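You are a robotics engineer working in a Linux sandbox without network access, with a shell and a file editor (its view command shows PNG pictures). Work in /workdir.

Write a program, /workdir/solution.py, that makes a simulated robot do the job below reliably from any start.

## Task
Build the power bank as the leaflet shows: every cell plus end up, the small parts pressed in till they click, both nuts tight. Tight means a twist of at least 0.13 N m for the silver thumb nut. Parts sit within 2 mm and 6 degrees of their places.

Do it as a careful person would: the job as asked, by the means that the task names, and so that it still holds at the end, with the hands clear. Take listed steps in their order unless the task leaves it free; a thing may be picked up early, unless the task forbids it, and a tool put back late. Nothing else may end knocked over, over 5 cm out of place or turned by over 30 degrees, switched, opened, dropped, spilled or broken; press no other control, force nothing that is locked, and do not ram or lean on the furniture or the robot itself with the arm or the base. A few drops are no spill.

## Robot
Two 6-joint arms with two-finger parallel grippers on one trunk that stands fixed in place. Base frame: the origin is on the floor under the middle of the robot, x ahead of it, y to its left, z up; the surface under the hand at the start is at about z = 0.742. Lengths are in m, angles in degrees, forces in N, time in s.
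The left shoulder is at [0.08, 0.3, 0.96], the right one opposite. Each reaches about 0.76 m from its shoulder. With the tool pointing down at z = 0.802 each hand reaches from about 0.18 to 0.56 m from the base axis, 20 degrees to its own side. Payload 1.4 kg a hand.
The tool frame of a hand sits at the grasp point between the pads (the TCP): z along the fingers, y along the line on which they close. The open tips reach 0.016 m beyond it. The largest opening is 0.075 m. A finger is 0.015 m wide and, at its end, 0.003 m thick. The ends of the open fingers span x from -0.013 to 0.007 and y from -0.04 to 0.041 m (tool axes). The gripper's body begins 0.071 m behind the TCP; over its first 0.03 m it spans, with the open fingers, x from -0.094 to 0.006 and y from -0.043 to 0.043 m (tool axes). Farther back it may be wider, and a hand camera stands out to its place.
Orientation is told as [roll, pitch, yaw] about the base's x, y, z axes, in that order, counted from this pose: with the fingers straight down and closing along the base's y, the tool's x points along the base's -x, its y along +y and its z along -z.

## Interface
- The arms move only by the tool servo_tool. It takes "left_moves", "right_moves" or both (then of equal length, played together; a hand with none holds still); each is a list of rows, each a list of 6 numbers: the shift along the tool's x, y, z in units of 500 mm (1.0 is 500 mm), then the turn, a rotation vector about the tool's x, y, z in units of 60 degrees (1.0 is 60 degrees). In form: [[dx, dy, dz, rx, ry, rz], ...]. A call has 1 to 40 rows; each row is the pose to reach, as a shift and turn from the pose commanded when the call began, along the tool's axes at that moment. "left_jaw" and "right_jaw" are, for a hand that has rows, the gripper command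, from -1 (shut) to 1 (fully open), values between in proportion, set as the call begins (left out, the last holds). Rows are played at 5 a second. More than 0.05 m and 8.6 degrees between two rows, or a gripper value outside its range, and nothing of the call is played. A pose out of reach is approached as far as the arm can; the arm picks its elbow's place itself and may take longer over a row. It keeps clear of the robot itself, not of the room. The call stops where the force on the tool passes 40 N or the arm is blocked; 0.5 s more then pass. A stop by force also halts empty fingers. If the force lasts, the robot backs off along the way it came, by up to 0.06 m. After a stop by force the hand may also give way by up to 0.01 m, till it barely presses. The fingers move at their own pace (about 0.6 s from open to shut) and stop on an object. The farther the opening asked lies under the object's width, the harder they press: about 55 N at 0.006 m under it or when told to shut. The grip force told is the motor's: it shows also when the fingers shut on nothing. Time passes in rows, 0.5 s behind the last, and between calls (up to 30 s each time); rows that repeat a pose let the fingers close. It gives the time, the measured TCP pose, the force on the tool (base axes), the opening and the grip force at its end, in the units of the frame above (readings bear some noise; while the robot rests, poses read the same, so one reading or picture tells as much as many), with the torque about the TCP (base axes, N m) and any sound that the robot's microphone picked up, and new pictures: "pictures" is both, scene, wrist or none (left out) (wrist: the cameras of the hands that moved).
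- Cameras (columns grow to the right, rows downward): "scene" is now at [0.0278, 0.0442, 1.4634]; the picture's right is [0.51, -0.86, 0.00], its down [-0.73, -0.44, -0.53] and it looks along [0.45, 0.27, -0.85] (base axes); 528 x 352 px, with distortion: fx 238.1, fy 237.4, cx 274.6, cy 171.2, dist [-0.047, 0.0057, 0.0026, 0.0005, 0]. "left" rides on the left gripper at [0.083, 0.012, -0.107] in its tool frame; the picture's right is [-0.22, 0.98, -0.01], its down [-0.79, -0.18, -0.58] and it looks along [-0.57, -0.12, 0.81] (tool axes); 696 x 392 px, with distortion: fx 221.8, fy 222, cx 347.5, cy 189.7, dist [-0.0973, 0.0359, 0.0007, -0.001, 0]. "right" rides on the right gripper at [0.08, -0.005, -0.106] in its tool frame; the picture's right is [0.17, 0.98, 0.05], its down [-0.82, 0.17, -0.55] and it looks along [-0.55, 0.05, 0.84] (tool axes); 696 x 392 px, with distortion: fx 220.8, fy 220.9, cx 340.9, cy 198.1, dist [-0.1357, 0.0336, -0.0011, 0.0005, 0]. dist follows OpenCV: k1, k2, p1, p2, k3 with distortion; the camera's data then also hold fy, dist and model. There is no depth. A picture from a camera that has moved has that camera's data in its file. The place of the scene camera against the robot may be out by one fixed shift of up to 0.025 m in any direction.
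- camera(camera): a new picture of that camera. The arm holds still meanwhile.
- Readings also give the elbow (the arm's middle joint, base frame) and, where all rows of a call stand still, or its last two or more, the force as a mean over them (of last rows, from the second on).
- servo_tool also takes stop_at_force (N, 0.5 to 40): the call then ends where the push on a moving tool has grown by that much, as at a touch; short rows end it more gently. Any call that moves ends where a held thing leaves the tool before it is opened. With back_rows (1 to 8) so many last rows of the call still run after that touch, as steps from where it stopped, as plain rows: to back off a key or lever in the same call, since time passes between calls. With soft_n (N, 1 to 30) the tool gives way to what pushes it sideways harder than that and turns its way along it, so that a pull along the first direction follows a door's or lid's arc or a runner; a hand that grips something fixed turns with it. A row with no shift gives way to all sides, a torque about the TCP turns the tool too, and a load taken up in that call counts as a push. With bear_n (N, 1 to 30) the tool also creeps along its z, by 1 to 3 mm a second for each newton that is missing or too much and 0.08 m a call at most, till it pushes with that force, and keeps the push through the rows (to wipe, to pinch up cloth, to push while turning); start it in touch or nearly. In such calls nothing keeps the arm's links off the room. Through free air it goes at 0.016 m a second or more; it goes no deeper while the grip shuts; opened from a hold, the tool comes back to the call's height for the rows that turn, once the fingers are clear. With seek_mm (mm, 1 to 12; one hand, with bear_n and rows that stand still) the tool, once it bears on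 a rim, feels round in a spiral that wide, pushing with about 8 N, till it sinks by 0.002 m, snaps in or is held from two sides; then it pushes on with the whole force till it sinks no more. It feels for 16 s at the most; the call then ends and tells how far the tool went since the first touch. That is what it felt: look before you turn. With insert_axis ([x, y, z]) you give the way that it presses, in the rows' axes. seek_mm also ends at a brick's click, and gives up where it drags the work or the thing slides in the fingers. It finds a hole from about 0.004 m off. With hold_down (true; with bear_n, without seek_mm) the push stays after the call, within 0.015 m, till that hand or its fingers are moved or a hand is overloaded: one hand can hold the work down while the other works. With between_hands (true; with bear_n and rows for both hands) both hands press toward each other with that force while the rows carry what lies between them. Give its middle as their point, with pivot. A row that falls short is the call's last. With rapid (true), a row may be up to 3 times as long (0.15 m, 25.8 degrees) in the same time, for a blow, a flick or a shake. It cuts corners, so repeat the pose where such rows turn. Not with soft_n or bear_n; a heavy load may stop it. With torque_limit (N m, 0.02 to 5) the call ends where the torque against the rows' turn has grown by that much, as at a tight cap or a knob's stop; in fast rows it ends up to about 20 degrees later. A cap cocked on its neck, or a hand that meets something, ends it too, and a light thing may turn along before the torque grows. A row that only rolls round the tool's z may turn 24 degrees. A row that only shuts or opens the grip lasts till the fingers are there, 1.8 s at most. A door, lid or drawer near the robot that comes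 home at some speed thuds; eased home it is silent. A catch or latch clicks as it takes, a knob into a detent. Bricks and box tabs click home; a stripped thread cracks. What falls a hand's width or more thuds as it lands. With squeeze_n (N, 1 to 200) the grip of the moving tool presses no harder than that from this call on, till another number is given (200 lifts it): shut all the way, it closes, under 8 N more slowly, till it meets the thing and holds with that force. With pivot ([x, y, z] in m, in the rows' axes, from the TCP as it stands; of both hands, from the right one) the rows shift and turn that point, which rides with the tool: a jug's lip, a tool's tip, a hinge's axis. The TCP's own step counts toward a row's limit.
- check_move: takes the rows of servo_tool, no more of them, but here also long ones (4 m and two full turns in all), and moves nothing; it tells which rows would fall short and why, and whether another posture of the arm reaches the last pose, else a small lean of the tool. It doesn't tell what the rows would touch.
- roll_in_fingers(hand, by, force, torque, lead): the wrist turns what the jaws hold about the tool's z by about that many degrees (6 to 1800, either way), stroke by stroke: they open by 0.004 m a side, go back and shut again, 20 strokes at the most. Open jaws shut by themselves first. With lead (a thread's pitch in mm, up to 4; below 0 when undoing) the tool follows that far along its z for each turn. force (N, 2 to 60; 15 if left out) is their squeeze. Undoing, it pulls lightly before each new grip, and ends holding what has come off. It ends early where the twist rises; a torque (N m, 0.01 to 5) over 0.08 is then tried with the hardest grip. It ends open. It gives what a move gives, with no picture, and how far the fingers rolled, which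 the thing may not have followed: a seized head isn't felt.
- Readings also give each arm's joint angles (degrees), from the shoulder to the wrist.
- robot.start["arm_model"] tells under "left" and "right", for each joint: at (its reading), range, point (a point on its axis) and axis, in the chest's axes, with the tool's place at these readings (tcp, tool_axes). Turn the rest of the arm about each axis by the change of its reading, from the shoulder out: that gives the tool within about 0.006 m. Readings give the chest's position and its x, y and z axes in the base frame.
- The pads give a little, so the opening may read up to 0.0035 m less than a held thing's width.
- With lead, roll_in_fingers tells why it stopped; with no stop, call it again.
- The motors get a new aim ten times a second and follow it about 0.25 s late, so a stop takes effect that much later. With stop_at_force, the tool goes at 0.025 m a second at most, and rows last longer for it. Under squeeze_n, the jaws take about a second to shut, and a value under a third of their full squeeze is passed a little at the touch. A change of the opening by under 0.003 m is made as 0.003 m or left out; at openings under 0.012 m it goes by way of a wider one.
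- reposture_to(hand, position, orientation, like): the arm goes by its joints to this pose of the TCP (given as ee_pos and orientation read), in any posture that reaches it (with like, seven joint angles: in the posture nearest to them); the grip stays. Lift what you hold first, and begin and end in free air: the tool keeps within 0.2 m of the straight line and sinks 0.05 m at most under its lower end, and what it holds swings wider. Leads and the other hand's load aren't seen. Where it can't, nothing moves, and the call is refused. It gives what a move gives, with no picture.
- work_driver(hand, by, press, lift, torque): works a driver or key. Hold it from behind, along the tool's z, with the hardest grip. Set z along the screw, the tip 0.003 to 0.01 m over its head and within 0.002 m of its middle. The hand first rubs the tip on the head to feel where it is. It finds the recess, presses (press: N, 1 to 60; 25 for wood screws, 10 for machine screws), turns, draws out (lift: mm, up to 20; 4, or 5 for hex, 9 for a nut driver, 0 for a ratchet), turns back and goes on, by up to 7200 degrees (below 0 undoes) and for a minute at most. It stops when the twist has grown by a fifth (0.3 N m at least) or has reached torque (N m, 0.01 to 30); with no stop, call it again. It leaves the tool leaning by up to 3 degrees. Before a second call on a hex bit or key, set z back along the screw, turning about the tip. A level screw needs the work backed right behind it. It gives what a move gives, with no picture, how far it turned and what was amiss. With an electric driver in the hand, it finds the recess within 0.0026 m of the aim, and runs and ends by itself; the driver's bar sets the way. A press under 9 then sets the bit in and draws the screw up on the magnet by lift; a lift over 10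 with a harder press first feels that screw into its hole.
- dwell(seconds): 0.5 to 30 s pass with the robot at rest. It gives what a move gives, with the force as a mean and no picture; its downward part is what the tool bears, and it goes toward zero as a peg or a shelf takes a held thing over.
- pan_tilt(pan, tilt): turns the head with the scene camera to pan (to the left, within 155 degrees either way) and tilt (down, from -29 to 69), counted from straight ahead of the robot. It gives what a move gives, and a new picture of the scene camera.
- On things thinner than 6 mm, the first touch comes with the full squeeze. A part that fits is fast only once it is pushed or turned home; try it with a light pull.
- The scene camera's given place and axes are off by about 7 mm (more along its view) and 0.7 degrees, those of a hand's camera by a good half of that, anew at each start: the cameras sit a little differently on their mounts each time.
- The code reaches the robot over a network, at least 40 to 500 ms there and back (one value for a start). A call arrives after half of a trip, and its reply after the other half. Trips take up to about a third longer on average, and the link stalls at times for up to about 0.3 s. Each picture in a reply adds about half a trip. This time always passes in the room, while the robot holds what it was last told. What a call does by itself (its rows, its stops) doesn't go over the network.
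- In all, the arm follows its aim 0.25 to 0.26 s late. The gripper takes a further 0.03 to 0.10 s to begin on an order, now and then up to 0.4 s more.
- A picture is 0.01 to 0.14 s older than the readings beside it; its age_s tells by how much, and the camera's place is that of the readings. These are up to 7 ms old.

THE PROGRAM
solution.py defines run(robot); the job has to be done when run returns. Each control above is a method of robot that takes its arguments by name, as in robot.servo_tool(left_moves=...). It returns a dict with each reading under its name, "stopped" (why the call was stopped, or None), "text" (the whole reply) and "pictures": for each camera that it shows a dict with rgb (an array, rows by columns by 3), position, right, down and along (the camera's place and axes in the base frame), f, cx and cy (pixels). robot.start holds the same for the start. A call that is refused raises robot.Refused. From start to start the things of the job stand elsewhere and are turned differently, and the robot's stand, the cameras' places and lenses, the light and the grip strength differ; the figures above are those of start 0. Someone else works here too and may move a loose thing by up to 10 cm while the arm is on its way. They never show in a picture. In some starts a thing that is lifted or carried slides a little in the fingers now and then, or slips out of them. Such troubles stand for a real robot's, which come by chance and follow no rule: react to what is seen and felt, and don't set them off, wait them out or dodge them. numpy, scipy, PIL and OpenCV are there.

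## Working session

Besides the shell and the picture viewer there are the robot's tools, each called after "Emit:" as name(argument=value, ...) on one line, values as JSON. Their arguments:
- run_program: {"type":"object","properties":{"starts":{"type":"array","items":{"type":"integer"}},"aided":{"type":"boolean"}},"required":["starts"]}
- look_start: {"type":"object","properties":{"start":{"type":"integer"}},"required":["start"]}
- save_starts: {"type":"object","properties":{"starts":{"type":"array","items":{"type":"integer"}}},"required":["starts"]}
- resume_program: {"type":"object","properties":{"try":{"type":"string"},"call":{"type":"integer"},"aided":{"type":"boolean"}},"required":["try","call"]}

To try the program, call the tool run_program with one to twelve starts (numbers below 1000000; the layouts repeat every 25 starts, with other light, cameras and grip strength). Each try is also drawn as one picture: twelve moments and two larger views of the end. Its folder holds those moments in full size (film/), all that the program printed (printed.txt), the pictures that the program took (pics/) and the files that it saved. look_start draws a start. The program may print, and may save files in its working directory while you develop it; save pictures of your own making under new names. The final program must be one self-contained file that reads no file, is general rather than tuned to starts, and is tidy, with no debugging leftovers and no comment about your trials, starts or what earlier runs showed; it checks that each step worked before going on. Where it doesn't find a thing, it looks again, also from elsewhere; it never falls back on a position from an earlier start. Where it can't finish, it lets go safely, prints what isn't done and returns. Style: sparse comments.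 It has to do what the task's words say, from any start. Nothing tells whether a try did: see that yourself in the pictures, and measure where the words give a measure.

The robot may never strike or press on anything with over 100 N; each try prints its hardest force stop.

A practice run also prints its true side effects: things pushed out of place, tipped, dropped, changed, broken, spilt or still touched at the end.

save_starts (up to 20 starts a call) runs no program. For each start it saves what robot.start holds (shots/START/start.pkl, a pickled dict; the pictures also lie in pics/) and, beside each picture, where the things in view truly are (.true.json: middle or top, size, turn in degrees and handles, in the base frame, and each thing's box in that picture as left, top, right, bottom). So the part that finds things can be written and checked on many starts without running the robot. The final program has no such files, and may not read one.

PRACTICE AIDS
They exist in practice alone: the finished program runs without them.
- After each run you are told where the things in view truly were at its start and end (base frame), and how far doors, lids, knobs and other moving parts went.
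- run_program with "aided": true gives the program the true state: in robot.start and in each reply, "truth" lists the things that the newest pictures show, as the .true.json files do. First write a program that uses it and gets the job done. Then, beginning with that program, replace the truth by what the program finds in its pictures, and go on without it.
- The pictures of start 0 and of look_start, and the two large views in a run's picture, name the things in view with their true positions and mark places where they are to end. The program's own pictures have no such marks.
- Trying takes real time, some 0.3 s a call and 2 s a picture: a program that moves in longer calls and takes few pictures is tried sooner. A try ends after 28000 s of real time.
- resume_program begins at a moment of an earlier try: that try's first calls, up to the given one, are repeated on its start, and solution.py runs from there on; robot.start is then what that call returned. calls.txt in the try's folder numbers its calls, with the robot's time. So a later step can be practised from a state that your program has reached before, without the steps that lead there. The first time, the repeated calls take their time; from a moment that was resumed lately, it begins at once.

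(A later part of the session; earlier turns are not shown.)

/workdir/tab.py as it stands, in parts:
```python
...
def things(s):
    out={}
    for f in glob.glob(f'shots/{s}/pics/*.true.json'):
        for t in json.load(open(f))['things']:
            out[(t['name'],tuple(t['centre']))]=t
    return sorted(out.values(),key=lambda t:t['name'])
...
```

```bash
cd /workdir && cat src/60_grasp.py src/70_job.py dev/env.py dev/ed.py dev/rec.py
```

```text
# ---------------------------------------------------------------- choosing grasps

# Place (x, y), direction and width of each pinch, the heights of the fingertips and of the part there, and a cost.
PINCHES = {
    "pink cell": [(0, 0, 0, 18, 55, 65, 0)],
    "green cell": [(0, 0, 0, 18, 55, 65, 0)],
    "contact plate": [(x, 0, 0, 44, z, 4, abs(x) / 25 + (z == 0)) for x in (0, -20, 20, -40, 40) for z in (-2.5, 0)],
    "charge board": [(x, 0, 0, 36, z, 2, abs(x) / 25 + 3 * (z == 0)) for x in (0, -16, 16) for z in (-1.5, 0)],
    "lamp chip": [(0, 0, turn, 18, 1, 5, 0) for turn in (0, 90)],
    "port block": [(0, 0, 0, 30, 6, 15, 0), (0, 0, 90, 16, 6, 15, 0)],
    "sleeve": [(x, 0, 0, 54, 52, 70, abs(x) / 25) for x in (0, -20, 20, -40, 40)],
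    "top plate": [(x, 0, 0, 54, 0.5, 6, abs(x) / 25) for x in (0, -20, 20, -40, 40)],
    "nut": [(0, 0, 0, 20, 4.5, 13, 0)],
    "button": [(0, 0, 0, 12.3, 7.5, 14, 0)],
    "dome": [(0, 0, 0, 25.8, 7.5, 13.2, 0)],
}
SYMMETRY = {"lamp chip": 4, "port block": 2, "sleeve": 2}
PAD = MM * np.array([(x, 0, z) for x in np.arange(-9, 6.6, 0.5) for z in np.arange(-5, 14.1, 0.5) if z + abs(x) < 20])
# A hand that comes with a twist turns the part into line as it shuts.
Grasp = collections.namedtuple("Grasp", "T approach width opening cost")
Plan = collections.namedtuple("Plan", "cost thing arm grasp goal")


@functools.lru_cache(4)
def grasps(shape):
    """The poses of a hand that pinches the shape, in the shape's frame."""
    found, scale = [], shape.scale
    for (x, y, turn, width, tip, top, cost), lean in itertools.product(PINCHES[shape.name], range(-45, 71, 5)):
        pad = PAD @ tool_axes(0, lean * DEG).T
        z = tip * scale - pad[:, 2].min()
        touching = pad[(pad[:, 2] + z > 0) & (pad[:, 2] + z < top * scale)]
        T = pose(tool_axes(0, lean * DEG), (-touching[:, 0].mean(), 0, z))
        twists = (0, 12, -12, 24, -24, 35, -35) if width > 30 else (0,)
        for angle, twist in itertools.product(range(turn, 360, 15 if shape.round else 180), twists):
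            opening = width * scale / np.cos(twist * DEG) + 16 * MM * abs(np.tan(twist * DEG)) + 14 * MM
            if opening < 0.084:
                poses = shift(x * scale, y * scale) @ spin(2, DEG * np.array([angle, angle + twist])) @ T
                found.append(Grasp(*poses, width * scale, min(opening, 0.075), cost + (lean / 50) ** 2 + abs(twist) / 8))
    return found


def alike(shape, T):
    """All poses in which the shape looks the same."""
    count = 24 if shape.round else SYMMETRY.get(shape.name, 1)
    return T @ spin(2, np.arange(count) * 2 * np.pi / count)


def strain(arm, tools, lift):
    """A cost that grows as the tool poses, also when lifted, come near the limits of the arm."""
    room = np.minimum(*(arm.room(arm.joints(shift(z=z) @ tools)) for z in (0, lift)))
    return np.where(room > 0, 3 * np.exp(-abs(room) / (7 * DEG)), np.inf)


class Handler(Rig):
    """Picks parts up and steers them to their places."""

    def choose_grasp(self, thing, goal, release, hover):
        """The cheapest plan to take the thing to the goal, over which the hand works between two heights."""
        shape, rooms, options = thing.shape, {}, []
        candidates, goals = grasps(shape), alike(shape, goal)
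        poses, approaches = (np.array(column) for column in list(zip(*candidates))[:2])

        def crowding(arm, T, gap):
            key = arm, round(gap, 3), T.round(3).tobytes()
            if key not in rooms:
                rooms[key] = self.clearance(arm, arm.joints(T), arm.hand(gap, (None, None)), [thing])
            return 1.5 * np.exp(-rooms[key] / (4 * MM)) if rooms[key] > -MM else np.inf

        for arm in self.arms:
            picking = strain(arm, thing.T @ approaches, (20 if "cell" in shape.name else 5) * MM)
            picking += [grasp.cost for grasp in candidates] + 10 * abs((thing.T @ poses)[:, 2, 1])
            costs = picking + 1.5 * strain(arm, shift(z=release) @ goals[:, None] @ poses, hover - release)
            options += [Plan(costs[i, k], thing, arm, candidates[k], goals[i]) for i, k in np.argwhere(costs < 16)]
        best = Plan(np.inf, thing, None, None, None)
        for cost, _, arm, grasp, T in sorted(options, key=lambda plan: plan.cost):
            if cost > best.cost:
                break
            cost += crowding(arm, thing.T @ grasp.approach, grasp.opening)
            if cost < best.cost:
                cost += crowding(arm, shift(z=release) @ T @ grasp.T, grasp.width + 0.005)
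                turned = moved(shift(z=3 * MM) @ thing.T @ grasp.approach @ inv(grasp.T), shape.balls())
                if cost < best.cost and (np.allclose(grasp.T, grasp.approach) or self.scene.clearance(turned, [thing]) > 0):
                    best = Plan(cost, thing, arm, grasp, T)
        return best

    def choose_stopover(self, thing, goal, release, hover):
        """A plan that sets the thing down where a new grasp leads on to the goal; its cost covers both."""
        shape, start, candidates = thing.shape, thing.T, grasps(thing.shape)
        spots = self.scene.free_spots(thing)[:, None] @ spin(2, np.arange(24) * 15 * DEG)
        poses, approaches, _, _, own = (np.array(column) for column in zip(*candidates))
        coming, going = np.full((2,) + spots.shape[:2], np.inf)
        for arm in self.arms:
            picking = strain(arm, start @ approaches, 5 * MM) + 10 * abs((start @ poses)[:, 2, 1])
            placing = strain(arm, shift(z=release) @ alike(shape, goal)[:, None] @ poses, hover - release).min(0)
            for total, costs in (coming, own + picking), (going, own + placing + shape.round * (poses[:, 1, 1] < 0.99) * 99):
                for k in np.argsort(costs)[:min(12, (costs < 16).sum())]:
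                    np.minimum(total, costs[k] + strain(arm, spots @ poses[k], 5 * MM), out=total)
        going = np.min([np.roll(going, k, 1) for k in range(0, 24, 24 // len(alike(shape, goal)))], axis=0)
        remoteness = sum(norm(spots[..., :2, 3] - arm.base[:2]) for arm in self.arms)
        costs = coming + np.minimum(going, 30) + 3 * remoteness + RANDOM.uniform(0, 0.5, going.shape)
        best = Plan(np.inf, thing, None, None, None)
        for tried in range(25):
            k = np.unravel_index(costs.argmin(), costs.shape)
            if costs[k] == np.inf or (tried > 5 and best.cost < 30):
                break
            costs += 3 * np.exp(-norm(spots[..., :3, 3] - spots[k][:3, 3]) / 0.05 - norm(spots[..., :3, 0] - spots[k][:3, 0]) * (not shape.round))
            plan = self.choose_grasp(thing, spots[k], MM, 8 * MM)
            thing.T = spots[k]
            onward = min(self.choose_grasp(thing, goal, release, hover).cost, 30 + 20 * remoteness[k])
            thing.T = start
            best = min(best, plan._replace(cost=plan.cost + onward), key=lambda plan: plan.cost)
        return best

    def settle(self, arm, goal, miss, tries=6):
        """Steers the joints to the goal till the miss, in shares of what is allowed, is small enough."""
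        aim, T = arm.aim_for(goal), arm.tool_at(goal)
        way = arm.trail(arm.line(T))
        for k in range(tries):
            self.follow(arm, way + arm.shiver(aim))
            self.look(arm)
            trace("   miss", (arm.tool - T)[:3, 3] / MM, round(miss(), 1), round(arm.view.support))
            if miss() < 1 + 0.2 * k:
                break
            aim, way = aim + (arm.joints(T) - arm.q) / min(1.2 + 0.6 * k, 2.5), []

    def pick(self, arm, thing, grasp):
        above = self.rise(arm, arm.joints(thing.T @ grasp.approach), arm.hand(grasp.opening), [thing])
        self.travel(arm, above[min(3, len(above) - 1)], grasp.opening)
        before = thing.T
        fit([thing.doubt(3, 0.5, 0.5, 3)], [self.look(arm)], self.scene.things)
        trace("  seen", (thing.T - before)[:3, 3] / MM, round(thing.agreement, 2), round(arm.view.support))

        T = thing.T @ grasp.approach
        allowed = MM * np.array([1.5, 1.5, 1.5 if thing.shape.box[1, 2] > 30 else 0.6])
        self.settle(arm, arm.joints(T), lambda: (abs(arm.tool - T)[:3, 3] / allowed).max())
        self.follow(arm, [arm.aim] * 7, gap=0, squeeze_n=30)
        arm.held, arm.grip = thing, inv(self.look(arm).tool) @ thing.T @ grasp.approach @ inv(grasp.T)
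        arm.grip = shift(y=(inv(grasp.T) - arm.grip)[1, 3]) @ arm.grip
        trace("  gap", arm.gap / MM, round(grasp.width / MM, 1))
        self.gauge(arm, [], [arm], (0.5, 0.5))

    def gauge(self, arm, seats, arms, slip=(1.5, 2.0)):
        """Finds the held part and its seats in new pictures."""
        views, held = [self.look(a) for a in arms], arm.held
        R, p = inv(arm.grip)[:3, :3], inv(arm.grip)[:3, 3]
        lever = np.block([[R, skew(p) @ R], [0 * R, R]]) * np.r_[MM * np.array([slip[0], 0.6, slip[0]]), DEG * np.array([0.7, slip[1], 0.7])]
        held.cov, before = lever @ lever.T, [seat.T for seat in seats]
        fit([held] + [seat.doubt(0.7, 0.3, 0.15, 0.7) for seat in seats], views, self.scene.things, loose_views=True)
        trace("   gauge", offset(arm.grip, inv(arm.view.tool) @ held.T) / np.repeat([MM, DEG], 3), round(held.agreement, 2), *[(offset(b, s.T) / np.repeat([MM, DEG], 3), round(float(s.agreement), 2)) for b, s in zip(before, seats)])
        arm.residual = inv(arm.calibration.stand @ forward(arm.base, arm.q)) @ arm.view.tool
        arm.grip = inv(arm.tool) @ held.T

    def lower(self, arm, seat, entry, depth, tolerance):
        """Lines the held part up at the height entry over its seat, and lets it down to the height depth."""
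        held = arm.held
        keys = held.shape.bounds() * [not held.shape.round, 0, 0]

        def height():
            return held.T[2, 3] - seat.at()[2, 3]

        def aside(T):
            return norm((apply(T, keys) - apply(seat.at(), keys))[:, :2]).max() / tolerance

        def inside():
            self.look(arm)
            trace("   depth", apply(inv(seat.at(entry)) @ held.T, keys[held.shape.round:]).ravel() / MM - keys[held.shape.round:].ravel() / MM, arm.force)
            if entry < 3 * MM and aside(held.T) < 1 and height() < entry + 1.5 * MM:
                return True
            return apply(held.T, keys)[:, 2].max() < seat.at(entry - min(0.6 * entry, 2 * MM))[2, 3] and aside(held.T) < 3

        for _ in range(10):
            self.gauge(arm, seat.things, self.arms)
            self.settle(arm, arm.swung(arm.joints(seat.at(entry) @ inv(arm.grip)), 3 * MM),
                        lambda: aside(arm.tool_at(arm.swung(arm.q, entry - height())) @ arm.grip))
            start, down = arm.aim, arm.swung(arm.q, -MM) - arm.q
            touch = start + down * (height() - entry) / MM
            self.follow(arm, np.linspace(start, touch + 3 * down + arm.DRAG * SHOULDER_ONLY, 8))
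            if inside():
                break
            self.follow(arm, arm.stir(touch, 2.2, 36) + np.linspace(-2, 4.5, 36)[:, None] * down)
            if inside():
                break
        else:
            raise Trouble(f"the {held} does not go into its place")
        if height() > depth + 0.5 * MM:
            way = arm.trail(arm.line(shift(z=depth - MM - height()) @ arm.tool, 1.2 * MM))
            self.follow(arm, [aim + (-1) ** k * 1.5 * arm.STICTION * WRIST_ONLY for k, aim in enumerate(way)] + way[-1:])

    def set_down(self, arm, goal):
        self.travel(arm, arm.joints(shift(z=8 * MM) @ goal @ inv(arm.grip)))
        self.follow(arm, arm.shiver(arm.aim_for(arm.joints(shift(z=8 * MM) @ goal @ inv(arm.grip)))))
        self.gauge(arm, [], [arm])
        self.follow(arm, arm.trail(arm.line(shift(z=goal[2, 3] - arm.held.T[2, 3] - 2 * MM) @ arm.tool, 1.5 * MM)))
        self.gauge(arm, [], [arm])
        thing = arm.held
        self.let_go(arm)
        thing.T = pose(rot(2, heading(thing.T @ inv(goal))) @ goal[:3, :3], (*thing.T[:2, 3], goal[2, 3]))

    def let_go(self, arm):
        thing, width = arm.held, arm.gap
        gaps = [min(width + extra, 0.075) for extra in (0.014, 0.01, 0.006)]
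        gap = next((g for g in gaps if self.clearance(arm, arm.q, arm.hand(g, (None, None))) > MM), gaps[-1])
        self.follow(arm, [arm.aim] * 4, gap=gap)
        arm.held = None
        self.follow(arm, arm.trail(self.rise(arm, arm.q, arm.hand(), [thing])[1:4]))

    def press(self, thing, top, arms=None):
        """Pushes the thing down with shut fingers, harder and harder, and tells whether it clicked."""
        spot, options = apply(thing.T, top), []
        for arm, lean, turn in itertools.product(arms or self.arms, range(-20, 56, 5), range(0, 360, 15)):
            R = tool_axes(turn * DEG, lean * DEG)
            T = pose(R, spot - R @ [np.clip(lean, -5, 5) * MM, 0, FINGER[0, 0]])
            options.append((float(strain(arm, T, 0.01)) + (lean / 30) ** 2 + 3 * norm(arm.tool[:3, 3] - spot), arm, T))
        for cost, arm, T in sorted(options, key=lambda option: option[0]):
            q = arm.joints(T)
            if (cost < 20 and arm.room(q + arm.yielding(q, spot, -35 * UP)) > 0
                    and self.clearance(arm, q, arm.hand(0), [thing]) > 1.5 * MM):
                break
        else:
            raise Trouble(f"no hand can press the {thing}")

        self.travel(arm, arm.swung(q, 0.012), 0)
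        above = arm.tool_at(arm.swung(q, 7 * MM))
        self.settle(arm, arm.joints(above), lambda: norm((arm.tool - above)[:2, 3]) / (1.2 * MM))
        touch = arm.aim + arm.swung(arm.q, T[2, 3] - arm.tool[2, 3]) - arm.q + arm.DRAG * SHOULDER_ONLY
        self.follow(arm, np.linspace(arm.aim, touch, 6))
        arm.heard, extra = "", np.zeros(3)
        for force in (6, 12, 18, 24, 30):
            self.follow(arm, [*np.linspace(arm.aim, touch + arm.yielding(q, spot, extra - force * UP), 6)])
            extra += 0.7 * (arm.force - force * UP)
            trace("   press", force, arm.force, (arm.tool - T)[:3, 3] / MM, "click" in arm.heard)
            if "click" in arm.heard:
                break
        self.follow(arm, [*np.linspace(arm.aim, touch, 8)])
        self.follow(arm, arm.trail(self.rise(arm, arm.q, arm.hand(), [thing])[1:4]))
        return "click" in arm.heard


# ---------------------------------------------------------------- the job

class Seat:
    """A part's place, given in millimetres on the first of some things that mark it."""

    def __init__(self, things, at, z):
        self.things, self.T = things, shift(*things[0].shape.scale * np.array([*at, z]))

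    def at(self, height=0.0):
        return self.things[0].T @ shift(z=height) @ self.T


class Builder(Handler):
    def inspect(self, thing, seat, height=1.0):
        """How far the thing is from its seat, as a shift and a turn."""
        views = [self.look(arm) for arm in self.arms]
        fit([t.doubt(0.7, 0.3, 0.15, 0.7) for t in seat.things], views, self.scene.things)
        thing.T = seat.at(0.5 * height * MM)
        thing.rating = search(thing.doubt(0.7, height, 1, 1), views, self.scene.things)
        fit([thing], views, self.scene.things)
        miss = offset(seat.at(), thing.T)
        trace("  inspect", thing, miss / np.repeat([MM, DEG], 3), round(thing.rating, 2), round(thing.agreement, 2), apply(inv(self.scene.holder.T), thing.T[:3, 3]) / thing.shape.scale)
        return miss

    def bring(self, things, seat, entries, release, tolerance):
        """Puts the handiest of the things into the seat; heights over the seat are in millimetres."""
        scale = things[0].shape.scale
        task = seat.at(), release * scale, (entries[0] + 8) * scale
        for _ in range(4):
            cost, thing, arm, grasp, goal = min((self.choose_grasp(t, *task) for t in things), key=lambda plan: plan.cost)
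            stopover = cost > 9 and self.choose_stopover(thing, *task)
            if not stopover or stopover.cost >= cost + 3:
                break
            trace("stopover", thing, stopover.arm.side, round(stopover.cost, 1), round(cost, 1), stopover.goal[:3, 3] / MM)
            self.pick(stopover.arm, thing, stopover.grasp)
            self.set_down(stopover.arm, stopover.goal)
        if arm is None:
            raise Trouble(f"no grasp for the {thing}")
        trace(thing, arm.side, round(cost, 1), "lean", round(np.arccos(-grasp.T[2, 2]) / DEG))
        seat.T = seat.T @ inv(seat.at()) @ goal
        self.pick(arm, thing, grasp)
        above = seat.at((entries[0] + 8) * scale)
        self.travel(arm, arm.joints(above @ inv(arm.grip)))
        box = corners(*thing.shape.bounds())
        points = np.r_[apply(above, box), apply(seat.at(entries[-1] * scale), box)]
        self.watch(self.other(arm), points, [self.look(arm).eye], skip=[thing])
        for entry, depth, slack in zip(entries, [entry + 6 for entry in entries[1:]] + [release], tolerance):
            self.lower(arm, seat, entry * scale, depth * scale, slack * MM)
        return arm, thing
import sys,glob,time,pickle,os
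os.environ['OMP_NUM_THREADS']=os.environ['OPENBLAS_NUM_THREADS']='1'
sys.path.insert(0,'/workdir/dev');sys.path.insert(0,'/workdir')
def trace(*a): print(*a)
for _f in sorted(glob.glob('/workdir/src/*.py')): exec(compile(open(_f).read(),_f,'exec'))
np.set_printoptions(precision=2,suppress=True,linewidth=200)
from data import load,gn,scatter
import lib0
def survey_views(run):
    L=load(run);cal={}
    for h in('left','right'):
        cal[h]=Calibration(lib0.BASE[h],inv(lib0.readT(h,L[0]))@camera_pose(L[0]['pictures'][h]))
    V=[View(d['pictures'][h],cal[h],lib0.readq(h,d),d[h+'_finger_gap']) for d in L[1:] for h in d['pictures'] if h!='scene']
    return L,cal,V
def dense(s):
    L,cal,V=survey_views(f'/workdir/runs/{s}');f=f'/workdir/runs/{s}/dense.pkl'
    if not os.path.exists(f):
        z=rough_alignment([v for v in V if v.eye[2]>0.95][::2])
        for v in V: v.T=v.calibration.camera(v.q)[0]
        M=Landmarks()
        for rnd in range(2):
            for i,v in enumerate(V[rnd::2]):
                O=sorted(V,key=lambda o:norm(o.eye-v.eye))[1:16]
                M.extend(v,O,UP,z+np.arange(-0.02,0.03,0.002))
                if rnd:
                    n=rot(2,-6*DEG)@rot(1,-58*DEG)@UP;M.extend(v,O,n,n@[0.72,0,z]+np.arange(-0.08,0.08,0.003))
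            M.refine(V);M.refine(V)
        pickle.dump(([v.T for v in V],{h:cal[h].values for h in cal}),open(f,'wb'))
    Ts,vals=pickle.load(open(f,'rb'))
    for v,T in zip(V,Ts): v.T=T
    for h in cal: cal[h].values=vals[h]
    return L,cal,V
def ortho(V,T,w,h,res,n=12,minc=0.4,gamma=1.0):
    """median picture of the plane z=0 of frame T; x right, y up"""
    gx,gy=np.meshgrid(np.arange(-w/2,w/2,res),np.arange(h/2,-h/2,-res));G=apply(T,np.stack([gx,gy,0*gx],-1));c=T[:3,3]
    sc=[(unit(v.eye-c)@T[:3,2])/norm(v.eye-c)*((v.room(v.project(G[::20,::20]))>0).mean()>0.9)*(unit(v.eye-c)@T[:3,2]>minc) for v in V]
    S=[]
    for i in np.argsort(sc)[::-1][:n]:
        if sc[i]<=0 and S: break
        v=V[i];uv=v.project(G);a=sample(v.rgb,uv,cv2.INTER_CUBIC).astype('f')*(150/np.median(v.rgb[v.free>0][::20],0));a[v.room(uv)==0]=np.nan;S.append(a)
    return (255*np.clip(np.nan_to_num(np.nanmean(S,0))/255,0,1)**gamma).astype(np.uint8)[...,::-1].copy()
def ticks(im,res,step=5):
    H,W=im.shape[:2]
    for k in range(-40,41):
        d=k*step*MM/res;l=9 if k%2==0 else 4
        for a,b in(((W/2+d,0),(W/2+d,l)),((W/2+d,H),(W/2+d,H-l)),((0,H/2+d),(l,H/2+d)),((W,H/2+d),(W-l,H/2+d))): cv2.line(im,tuple(int(round(x)) for x in a),tuple(int(round(x)) for x in b),(0,0,255) if k==0 else (0,255,255))
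    return im
def sheet(ims,out,width=1500):
    x=y=hh=0;M=np.zeros((4000,width,3),np.uint8)
    for im in ims:
        h,w=im.shape[:2]
        if x+w>width: x,y,hh=0,y+hh+2,0
        M[y:y+h,x:x+w]=im;x+=w+2;hh=max(hh,h)
    cv2.imwrite(out,M[:y+hh])
def lookat(v,c,w,h,res,gamma=0.7,im=None):
    """re-projects a view onto an upright virtual camera looking at c; returns picture and projector"""
    z=unit(np.array(c)-v.eye);x=unit(np.cross(z,UP));y=np.cross(z,x);d=norm(c-v.eye)
    gx,gy=np.meshgrid(np.arange(-w/2,w/2,res),np.arange(-h/2,h/2,res));uv=v.project(c+gx[...,None]*x+gy[...,None]*y)
    a=sample(v.rgb,uv,cv2.INTER_CUBIC).astype('f')*(150/np.median(v.rgb[v.free>0][::20],0));a[((uv<0)|(uv>v.lens.size)).any(-1)]=0
    def pr(P):
        Q=np.asarray(P)-v.eye;return (np.stack([Q@x,Q@y],-1)*d/(Q@z)[...,None]+[w/2,h/2])/res
    return (255*np.clip(a/255,0,1)**gamma).astype(np.uint8)[...,::-1].copy(),pr
NAMES={'black top plate':'top plate','blue charge board':'charge board','green round cell':'green cell','pink round cell':'pink cell','silver thumb nut':'nut','square lamp chip':'lamp chip','teal case sleeve':'sleeve','white port block':'port block','yellow contact plate':'contact plate','white lamp dome':'dome','red push button':'button'}
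def show(v,things,others=(),px=240,gamma=0.7,w=None,c=None,aspect=0.8):
    t=things[0];w=w or 2.3*t.radius;im,pr=lookat(v,t.middle if c is None else c,w,w*aspect,w/px,gamma)
    for t,col in zip(things,[(0,0,255),(0,255,0),(255,0,255)]*9):
        for u in pr(apply(t.T,outline(v,t,{*others,*things})[0])):
            if 0<=u[0]<im.shape[1]-1 and 0<=u[1]<im.shape[0]-1: im[int(u[1]):int(u[1])+2,int(u[0]):int(u[0])+2]=col
    return im
def measure(pairs,others):
    """pairs: (thing, views); prints corrections of each rim and line"""
    sh=pairs[0][0].shape;E=sh.edges.copy();ids={t:i for i,t in enumerate(dict.fromkeys(sh.tags))};sh.edges[:,7]=np.where(E[:,7]>0,[ids[t]+1 for t in sh.tags],0);R={}
    for thing,views in pairs:
        for v in views:
            P,Tn,W=outline(v,thing,others)
            if len(P)<4: continue
            uv,n,f,su,pl=edge_offsets(v,thing.T,P,Tn,2.5);pull=(v.slopes(apply(thing.T,P),sh.scale*thing.T[:3,:3].T)@n[...,None])[...,0]
            for t,i in ids.items():
                k=W==i+1;p=P[k]/sh.scale
                if t[0]=='rim': o=np.cross(Tn[k],UP);J=np.c_[pull[k],(pull[k]*o)[:,:2]/2]
                else: o=unit(np.cross(Tn[k],np.cross(p-t[1:4],Tn[k])))*(t[7]>0);J=np.c_[pull[k],(pull[k]*o).sum(1)/2,0*f[k]]
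                R.setdefault(t,[]).append(np.c_[J,f[k],(su*pl)[k],pl[k]])
    sh.edges=E
    for t,a in R.items():
        a=np.concatenate(a);x=np.zeros(5)
        if a[:,6].sum()<5: continue
        for it in range(15): r=a[:,5]-a[:,:5]@x;w=a[:,6]/(1+(r/0.4)**2);x=np.linalg.solve((a[:,:5].T*w)@a[:,:5]+0.3*np.eye(5),(a[:,:5].T*w)@a[:,5])
        print(' ',t[0],*[f'{z:g}' for z in t[1:]],'|',*[f'{z:.1f}' for z in x],'ok %.2f'%(a[abs(r)<.5,6].sum()/a[:,7].sum()))
def compare(sc,truth):
    """rigidly aligns truth to the found things; prints misses"""
    A=[(NAMES[t['name']],np.array(t['centre']),t) for t in truth if t['name'] in NAMES];X=np.eye(4)
    for tol in(0.05,0.02,0.008,0.005):
        P=[]
        for n,c,t in A:
            m=min(sc.named(n),key=lambda a:norm(a.middle-apply(X,c)),default=None);P.append((c,m.middle if m else c+1,m))
        a,b=np.array([p[0] for p in P]),np.array([p[1] for p in P]);k=norm(apply(X,a)-b)<tol
        R=Rotation.align_vectors(b[k]-b[k].mean(0),a[k]-a[k].mean(0))[0].as_matrix();X=pose(R,b[k].mean(0)-R@a[k].mean(0))
    e=(b-apply(X,a))/MM;z0=min(t['foot_top_z'][0] for t in truth);sz=[t['size'][0] for t in truth if t['name']=='black top plate']
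    bad=[(n,np.round(d).tolist()) for (n,c,t),d in zip(A,e) if norm(d)>3.5]+[(n,'yaw') for (n,c,t),p in zip(A,P) if p[2] and n in('top plate','contact plate','charge board') and abs(wrap(heading(p[2].T)-t['yaw']*DEG))>0.1]
    print('  tilt',X[:2,2]/DEG,'level %.1f'%((sc.level-apply(X,[*sc.holder.T[:2,3],z0])[2])/MM),'size %.1f'%(116*sc.holder.shape.scale/MM),sz,'rms',e[k].std(0),'BAD',bad,'missing',[n for n,c in {'rack':1,**PARTS}.items() if len(sc.named(n))<c])
    return X
def save(b,name):
    r=b.robot;b.calls=r.n
    for o in [b]+b.arms: o.robot=None
    pickle.dump(b,open(name+'.pkl','wb'));print('SAVED',name,'call',r.n)
    for o in [b]+b.arms: o.robot=r
def restore(f,robot=None,cls=None):
    b=pickle.load(open(f'/workdir/runs/{f}.pkl','rb'))
    for o in [b]+b.arms: o.robot=robot
    if robot: robot.n=getattr(b,'calls',164)
    for n,s in make_shapes().items():
        o=b.scene.shapes.setdefault(n,s);sc=o.scale;o.__dict__=dict(s.__dict__,scale=sc)
    if cls: b.__class__=cls
    return b
def snap(b,ts,ims,w=.13,px=300):
    for a in b.arms: ims.append(show(b.look(a),ts,b.scene.things,px,w=w))
    sheet(ims,'/workdir/v/a.png')
import glob
def sub(a,b,n=1):
    hits=[f for f in sorted(glob.glob('/workdir/src/*.py')) if a in open(f).read()]
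    c=sum(open(f).read().count(a) for f in hits)
    if c!=n and n: print('!! FOUND',c,'of',a[:70].replace('\n','|'));return
    for f in hits: s=open(f).read();open(f,'w').write(s.replace(a,b))
def span(a,b,new):
    """replaces from a up to (not including) b"""
    hits=[f for f in sorted(glob.glob('/workdir/src/*.py')) if a in open(f).read()]
    if len(hits)!=1 or open(hits[0]).read().count(a)!=1: print('!! SPAN',hits,a[:60]);return
    s=open(hits[0]).read();i=s.index(a);j=s.index(b,i+1) if b else len(s);open(hits[0],'w').write(s[:i]+new+s[j:])
import json,os
class Rec:
    """logs every call of the robot"""
    def __init__(s,robot):
        s._r=robot;s.start=robot.start;s.Refused=robot.Refused;s._f=open('log.jsonl','w');s.n=0;s.truth=robot.start.get('truth');s.tag=''
        s._note('start',{},robot.start)
    def _note(s,name,kw,r):
        d={k:v for k,v in r.items() if k not in('pictures','arm_model')};d.update(call=name,n=s.n,kw=kw,pics=list(r.get('pictures') or []),tag=s.tag)
        if r.get('truth'): s.truth=r['truth']
        s._f.write(json.dumps(d,default=lambda a:a.tolist())+'\n');s._f.flush()
    def __getattr__(s,name):
        f=getattr(s._r,name)
        def g(**kw):
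            r=f(**kw);s.n+=1;s._note(name,kw,r);return r
        return g
```

View /workdir/v/a.png

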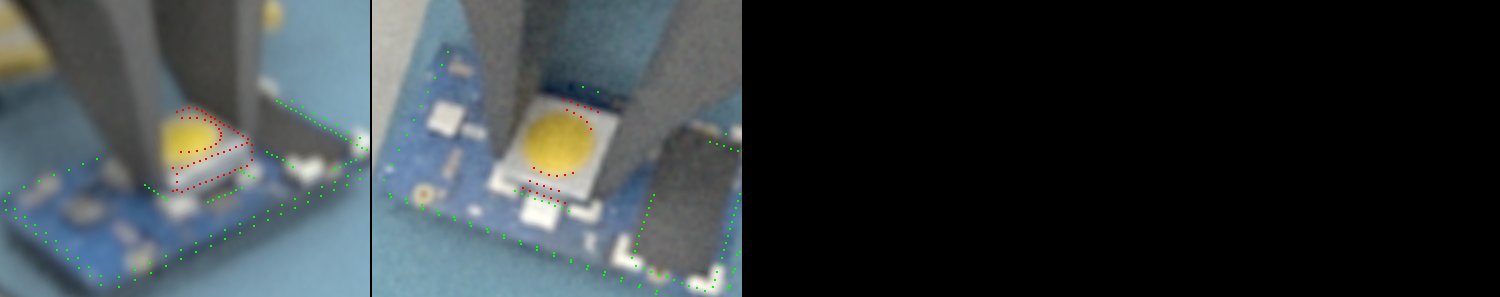

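```bash
cd /workdir; cat runs/024_start8/printed.txt | head -40; ls runs/024_start8 runs/024_start8/pics | head -30; cat tab.py
```

```text
lamp chip right 1.8 lean 10
  seen [-0.  -0.  -0.1] 0.97 54
  gap 17.4 17.8
   depth [ 1.9 -1.1  4.2  1.9 -1.1  4.3] [-0.4 -0.3  5.2]
   depth [ 0.4 -0.2  4.3  0.4 -0.3  4.4] [-1.3 -0.3  4.6]
   depth [ 0.8 -1.4  3.6  0.8 -1.4  3.6] [-1.1 -0.2  4.4]
   depth [-0.2  3.1  3.5 -0.2  3.   3.5] [-0.4 -0.4  3.1]
   depth [ 2.  -1.8  4.2  2.  -1.9  4.3] [-2.4  0.   5.9]
   depth [1.9 1.7 4.  1.9 1.6 4.2] [-0.8  0.   4.4]
   depth [ 1.6 -1.4  3.2  1.6 -1.3  3.3] [-0.6 -0.3  4.8]
   depth [1.3 0.9 2.7 1.3 0.9 2.8] [0.8 0.1 3.3]
   depth [ 1.2 -0.7  3.1  1.2 -0.7  3.2] [-0.4 -0.9  5. ]
   depth [0.2 1.3 3.1 0.2 1.2 3.2] [-5.1  0.1  5.2]
   depth [ 1.6 -0.8  2.5  1.6 -0.8  2.6] [-1.9  0.4  4.5]
   depth [0.9 2.4 2.5 0.9 2.3 2.6] [-2.8  1.4  3.3]
   depth [ 1.9 -0.8  2.8  1.9 -0.8  2.9] [-0.7 -0.5  4.6]
   depth [1.5 0.9 2.9 1.5 0.8 3. ] [ 0.3 -0.3  3.1]
   depth [ 1.1 -1.7  3.2  1.1 -1.7  3.3] [-2.4 -1.2  5.4]
   depth [-0.2  2.4  3.5 -0.2  2.3  3.5] [ 0.3 -0.6  4.6]
   depth [ 1.4 -1.4  3.4  1.4 -1.4  3.5] [-2.7  0.7  6.8]
   depth [2.3 0.5 3.5 2.3 0.4 3.6] [ 3.1 -1.   3.5]
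   depth [ 1.5 -1.5  3.   1.5 -1.6  3.1] [-1.1  0.1  4.3]
   depth [2.1 0.5 2.8 2.1 0.5 3. ] [-2.1  0.6  2.7]
the lamp chip does not go into its place
runs/024_start8:
calls.txt
film
film.png
log.jsonl
pics
printed.txt
solution.py

runs/024_start8/pics:
061_right.json
061_right.png
064_right.json
064_right.png
066_right.json
066_right.png
069_right.json
069_right.png
073_left.json
073_left.png
074_right.json
074_right.png
077_right.json
077_right.png
079_right.json
079_right.png
082_right.json
082_right.png
084_right.json
084_right.png
import json,glob,sys
def things(s):
    out={}
    for f in glob.glob(f'shots/{s}/pics/*.true.json'):
        for t in json.load(open(f))['things']:
            out[(t['name'],tuple(t['centre']))]=t
    return sorted(out.values(),key=lambda t:t['name'])
if __name__=='__main__':
    from collections import defaultdict
    D=defaultdict(list)
    for s in range(25):
        for t in things(s): D[t['name']].append((s,t))
    for n,l in D.items():
        print('==',n,len(l), set(k for s,t in l for k in t))
        if 'cell' in n:
            print(' lying',[(s,t['centre'],t['tilt']) for s,t in l if t['tilt']>0]); print(set(tuple(t['size']) for s,t in l)); continue
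        print('; '.join(f"{s}:{t['centre'][0]*1000:.0f},{t['centre'][1]*1000:.0f} y{t['yaw']:.0f}"+(f" T{t['tilt']}" if t['tilt'] else '') for s,t in l))
        print(sorted(set(tuple(int(round(x*1000)) for x in t['size']) for s,t in l)))
```

```bash
cd /workdir && python - <<'E'
import tab
for t in tab.things(8):
    if 'cell' not in t['name'] or 'base' in t['name']: print({k:v for k,v in t.items() if k not in('box',)})
E
ls runs/024_start8/pics | grep png | tr '\n' ' '; cat dev/data.py; python - <<'E'
import json
L=[json.loads(l) for l in open('/workdir/runs/024_start8/log.jsonl')]
for d in L[-3:]:
    print(d['n'],d['call'],[(t['name'],t['centre'],t['size'],t['foot_top_z'],t['tilt']) for t in d.get('truth') or [] if 'chip' in t['name'] or 'board' in t['name']])
print([ (d['n'],d['text'][-200:]) for d in L if 'click' in d['text'] or 'sound' in d['text']][:3])
E
```

```text
{'name': 'black top plate', 'centre': [0.598, -0.185, 0.759], 'size': [0.116, 0.054, 0.006], 'yaw': -141.0, 'tilt': 0, 'foot_top_z': [0.756, 0.762]}
{'name': 'blue charge board', 'centre': [0.4, -0.287, 0.758], 'size': [0.07, 0.036, 0.006], 'yaw': -132.0, 'tilt': 0, 'foot_top_z': [0.755, 0.761]}
{'name': 'silver thumb nut', 'centre': [0.374, 0.0, 0.751], 'size': [0.02, 0.02, 0.013], 'yaw': 23.0, 'tilt': 0, 'foot_top_z': [0.745, 0.758]}
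{'name': 'silver thumb nut', 'centre': [0.391, -0.139, 0.751], 'size': [0.02, 0.02, 0.013], 'yaw': 63.0, 'tilt': 0, 'foot_top_z': [0.745, 0.758]}
{'name': 'square lamp chip', 'centre': [0.331, -0.384, 0.758], 'size': [0.018, 0.018, 0.006], 'yaw': 53.0, 'tilt': 0, 'foot_top_z': [0.755, 0.761]}
{'name': 'teal case sleeve', 'centre': [0.647, 0.036, 0.78], 'size': [0.116, 0.054, 0.07], 'yaw': -39.0, 'tilt': 0, 'foot_top_z': [0.745, 0.814]}
{'name': 'white port block', 'centre': [0.27, -0.231, 0.752], 'size': [0.016, 0.03, 0.015], 'yaw': 150.0, 'tilt': 0, 'foot_top_z': [0.745, 0.76]}
{'name': 'yellow contact plate', 'centre': [0.448, -0.35, 0.758], 'size': [0.106, 0.044, 0.006], 'yaw': 30.0, 'tilt': 0, 'foot_top_z': [0.755, 0.761]}
061_right.png 064_right.png 066_right.png 069_right.png 073_left.png 074_right.png 077_right.png 079_right.png 082_right.png 084_right.png 086_right.png 089_right.png 090_left.png 092_right.png 095_right.png 097_right.png 101_right.png 102_left.png 104_right.png 107_right.png 109_right.png 110_left.png 113_right.png 115_right.png 117_right.png 120_right.png 122_right.png 126_right.png 127_left.png 129_right.png 132_right.png 134_right.png 136_right.png 140_right.png 141_left.png 143_right.png 145_right.png 147_right.png 151_right.png 152_left.png 155_right.png 157_right.png 159_right.png 161_right.png 165_right.png 166_left.png 168_right.png 170_right.png 172_right.png 176_right.png 177_left.png 179_right.png 181_right.png 183_right.png 186_right.png 187_left.png 189_right.png 191_right.png 193_right.png 196_right.png 197_left.png import json,glob,cv2,numpy as np
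def load(run,pics=True):
    L=[json.loads(l) for l in open(f'{run}/log.jsonl')]
    files={c:sorted(glob.glob(f'{run}/pics/*_{c}.png'),key=lambda f:int(f.split('/')[-1].split('_')[0])) for c in('left','right','scene')}
    k={c:0 for c in files}
    prev={}
    for d in L:
        for a in prev:
            if a.startswith(('left_','right_')): d.setdefault(a,prev[a])
        prev=d
        d['pictures']={}
        for c in d['pics']:
            f=files[c][k[c]];k[c]+=1
            p=json.load(open(f[:-4]+'.json'));p={a:(np.array(b) if isinstance(b,list) else b) for a,b in p.items()};p['file']=f
            if pics: p['rgb']=cv2.imread(f)[...,::-1].copy()
            d['pictures'][c]=p
    return L
def gn(f,x,it=5,c=2.0,eps=1e-6):
    x=np.array(x,float)
    for k in range(it):
        r=f(x);J=np.array([(f(x+eps*e)-r)/eps for e in np.eye(len(x))]).T
        w=1/np.sqrt(1+(r/c)**2) if k>1 and c else np.ones(len(r))
        x=x-np.linalg.lstsq(J*w[:,None],r*w,rcond=None)[0]
    return x
def scatter(panels,out,cols=6,w=300,h=220):
    M=np.full((h*((len(panels)+cols-1)//cols),w*cols,3),255,np.uint8)
    for k,(name,x,y) in enumerate(panels):
        im=M[k//cols*h:(k//cols+1)*h,k%cols*w:(k%cols+1)*w];x=np.array(x);y=np.array(y);lo,hi=np.percentile(y,[2,98]);lo,hi=lo-(hi-lo)*.2,hi+(hi-lo)*.2
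        for i,(a,b) in enumerate(zip(x,y)): cv2.circle(im,(int(8+(a-x.min())/(np.ptp(x)+1e-9)*(w-16)),int(h-8-(b-lo)/(hi-lo+1e-9)*(h-30))),2,(200,0,0),-1)
        cv2.putText(im,f'{name} x[{x.min():.2f},{x.max():.2f}] y[{lo:.2f},{hi:.2f}]',(2,12),0,0.4,(0,0,0));cv2.rectangle(im,(0,0),(w,h),(0,0,0))
    cv2.imwrite(out,M)
161 servo_tool [('blue charge board', [0.405, -0.283, 0.758], [0.07, 0.036, 0.006], [0.755, 0.761], 0), ('square lamp chip', [0.406, -0.281, 0.763], [0.018, 0.018, 0.006], [0.758, 0.768], 10)]
162 camera [('blue charge board', [0.405, -0.283, 0.758], [0.07, 0.036, 0.006], [0.755, 0.761], 0), ('square lamp chip', [0.406, -0.281, 0.763], [0.018, 0.018, 0.006], [0.758, 0.768], 10)]
163 camera [('blue charge board', [0.405, -0.283, 0.758], [0.07, 0.036, 0.006], [0.755, 0.761], 0), ('square lamp chip', [0.406, -0.281, 0.763], [0.018, 0.018, 0.006], [0.758, 0.768], 10)]
[]
```

```bash
cd /workdir && python - <<'E'
import json
L=[json.loads(l) for l in open('/workdir/runs/024_start8/log.jsonl')]
last=None
for d in L:
    s=[(t['centre'],t['foot_top_z'],t['tilt'],t['yaw']) for t in d.get('truth') or [] if 'chip' in t['name']]
    if s!=last: print(d['n'],d['call'],s,d.get('right_finger_gap'),d.get('right_force'));last=s
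    if d['n']>95: break
E
python - <<'E'
import cv2,numpy as np
ims=[]
for n in ('073','090','102','197'):
    im=cv2.imread(f'/workdir/runs/024_start8/pics/{n}_left.png')
    hsv=cv2.cvtColor(im,cv2.COLOR_BGR2HSV)
    ims.append(im)
cv2.imwrite('/workdir/v/b.png',ims[0])
E
```

```text
0 start [([0.331, -0.384, 0.758], [0.755, 0.761], 0, 53.0)] 0.0198 [2.9, -1.8, 2.6]
50 servo_tool [([0.332, -0.383, 0.758], [0.752, 0.765], 22, 53.0)] 0.0174 [-0.8, 0.6, 0.2]
52 servo_tool [([0.401, -0.286, 0.772], [0.766, 0.779], 20, 49.0)] 0.0174 [-0.2, -1.5, 1.8]
58 servo_tool [([0.405, -0.286, 0.765], [0.758, 0.771], 19, 49.0)] 0.0174 [1.3, 0.3, 0.1]
60 servo_tool [([0.404, -0.287, 0.765], [0.758, 0.771], 19, 48.0)] 0.0174 [-2.5, 0.0, 1.1]
62 servo_tool [([0.405, -0.286, 0.765], [0.758, 0.771], 19, 49.0)] 0.0174 [1.0, 0.8, 0.1]
64 servo_tool [([0.404, -0.286, 0.765], [0.758, 0.771], 19, 49.0)] 0.0174 [2.0, -2.1, 0.2]
68 servo_tool [([0.403, -0.287, 0.765], [0.758, 0.771], 19, 49.0)] 0.0174 [-1.3, -0.3, 4.6]
71 servo_tool [([0.405, -0.286, 0.765], [0.758, 0.771], 18, 47.0)] 0.0174 [0.4, -0.3, 0.9]
73 servo_tool [([0.404, -0.287, 0.765], [0.758, 0.771], 18, 47.0)] 0.0174 [-0.1, 0.2, 0.6]
75 servo_tool [([0.404, -0.287, 0.765], [0.758, 0.771], 19, 47.0)] 0.0174 [-1.1, -0.2, 4.4]
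77 servo_tool [([0.399, -0.285, 0.765], [0.758, 0.772], 19, 48.0)] 0.0174 [-4.3, 1.2, 5.7]
78 servo_tool [([0.4, -0.284, 0.765], [0.758, 0.771], 19, 47.0)] 0.0174 [-0.4, -0.4, 3.1]
81 servo_tool [([0.406, -0.287, 0.765], [0.759, 0.771], 17, 46.0)] 0.0174 [0.3, -0.5, 0.9]
83 servo_tool [([0.406, -0.287, 0.764], [0.758, 0.771], 17, 46.0)] 0.0174 [-2.4, 0.0, 5.9]
85 servo_tool [([0.404, -0.285, 0.764], [0.758, 0.771], 17, 47.0)] 0.0177 [-0.8, 0.0, 4.4]
88 servo_tool [([0.406, -0.285, 0.766], [0.76, 0.772], 16, 43.0)] 0.0177 [-2.3, -0.5, 1.4]
90 servo_tool [([0.405, -0.285, 0.765], [0.759, 0.771], 16, 43.0)] 0.0177 [0.1, -0.1, 2.2]
94 servo_tool [([0.406, -0.286, 0.765], [0.759, 0.771], 16, 43.0)] 0.0177 [1.7, -0.2, 1.4]
96 servo_tool [([0.405, -0.286, 0.764], [0.758, 0.77], 16, 43.0)] 0.0177 [-0.6, -0.3, 4.8]
```

View /workdir/v/b.png

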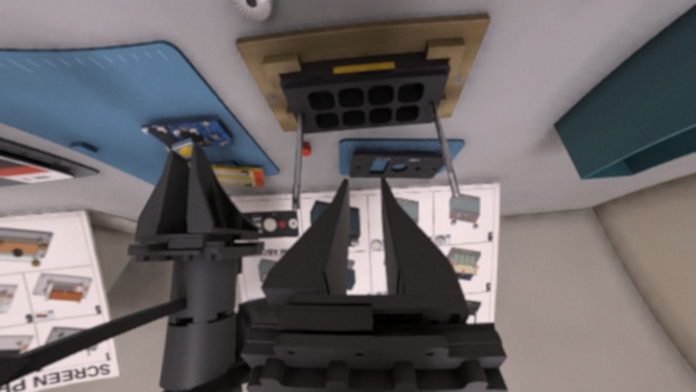

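```bash
cd /workdir && python - <<'E'
import cv2,numpy as np
ims=[]
for n in ('061','064','066','069','074'):
    im=cv2.imread(f'/workdir/runs/024_start8/pics/{n}_right.png')
    ims.append(cv2.resize(im[130:230,290:390],None,fx=3,fy=3,interpolation=cv2.INTER_CUBIC))
cv2.imwrite('/workdir/v/b.png',np.hstack(ims))
import json
L=[json.loads(l) for l in open('/workdir/runs/024_start8/log.jsonl')]
for d in L[1:9]: print(d['n'],d['call'],len(d['kw'].get('right_moves',[])),{k:v for k,v in d['kw'].items() if 'moves' not in k},d.get('right_ee_pos'),d.get('right_force'),d.get('right_gripper_force'))
E
```

```text
46 servo_tool 19 {'right_jaw': -0.15191050342238088} [0.3318, -0.3856, 0.7957] [-0.5, -0.9, 1.8] 0.2
47 camera 0 {'camera': 'right'} None None None
48 servo_tool 22 {} [0.3322, -0.3853, 0.7719] [-1.1, -0.3, 0.6] 0.2
49 camera 0 {'camera': 'right'} None None None
50 servo_tool 7 {'squeeze_n': 30, 'right_jaw': -1.0} [0.3322, -0.3856, 0.772] [-0.8, 0.6, 0.2] 29.3
51 camera 0 {'camera': 'right'} None None None
52 servo_tool 18 {} [0.4021, -0.2863, 0.7854] [-0.2, -1.5, 1.8] 29.2
53 camera 0 {'camera': 'right'} None None None
```

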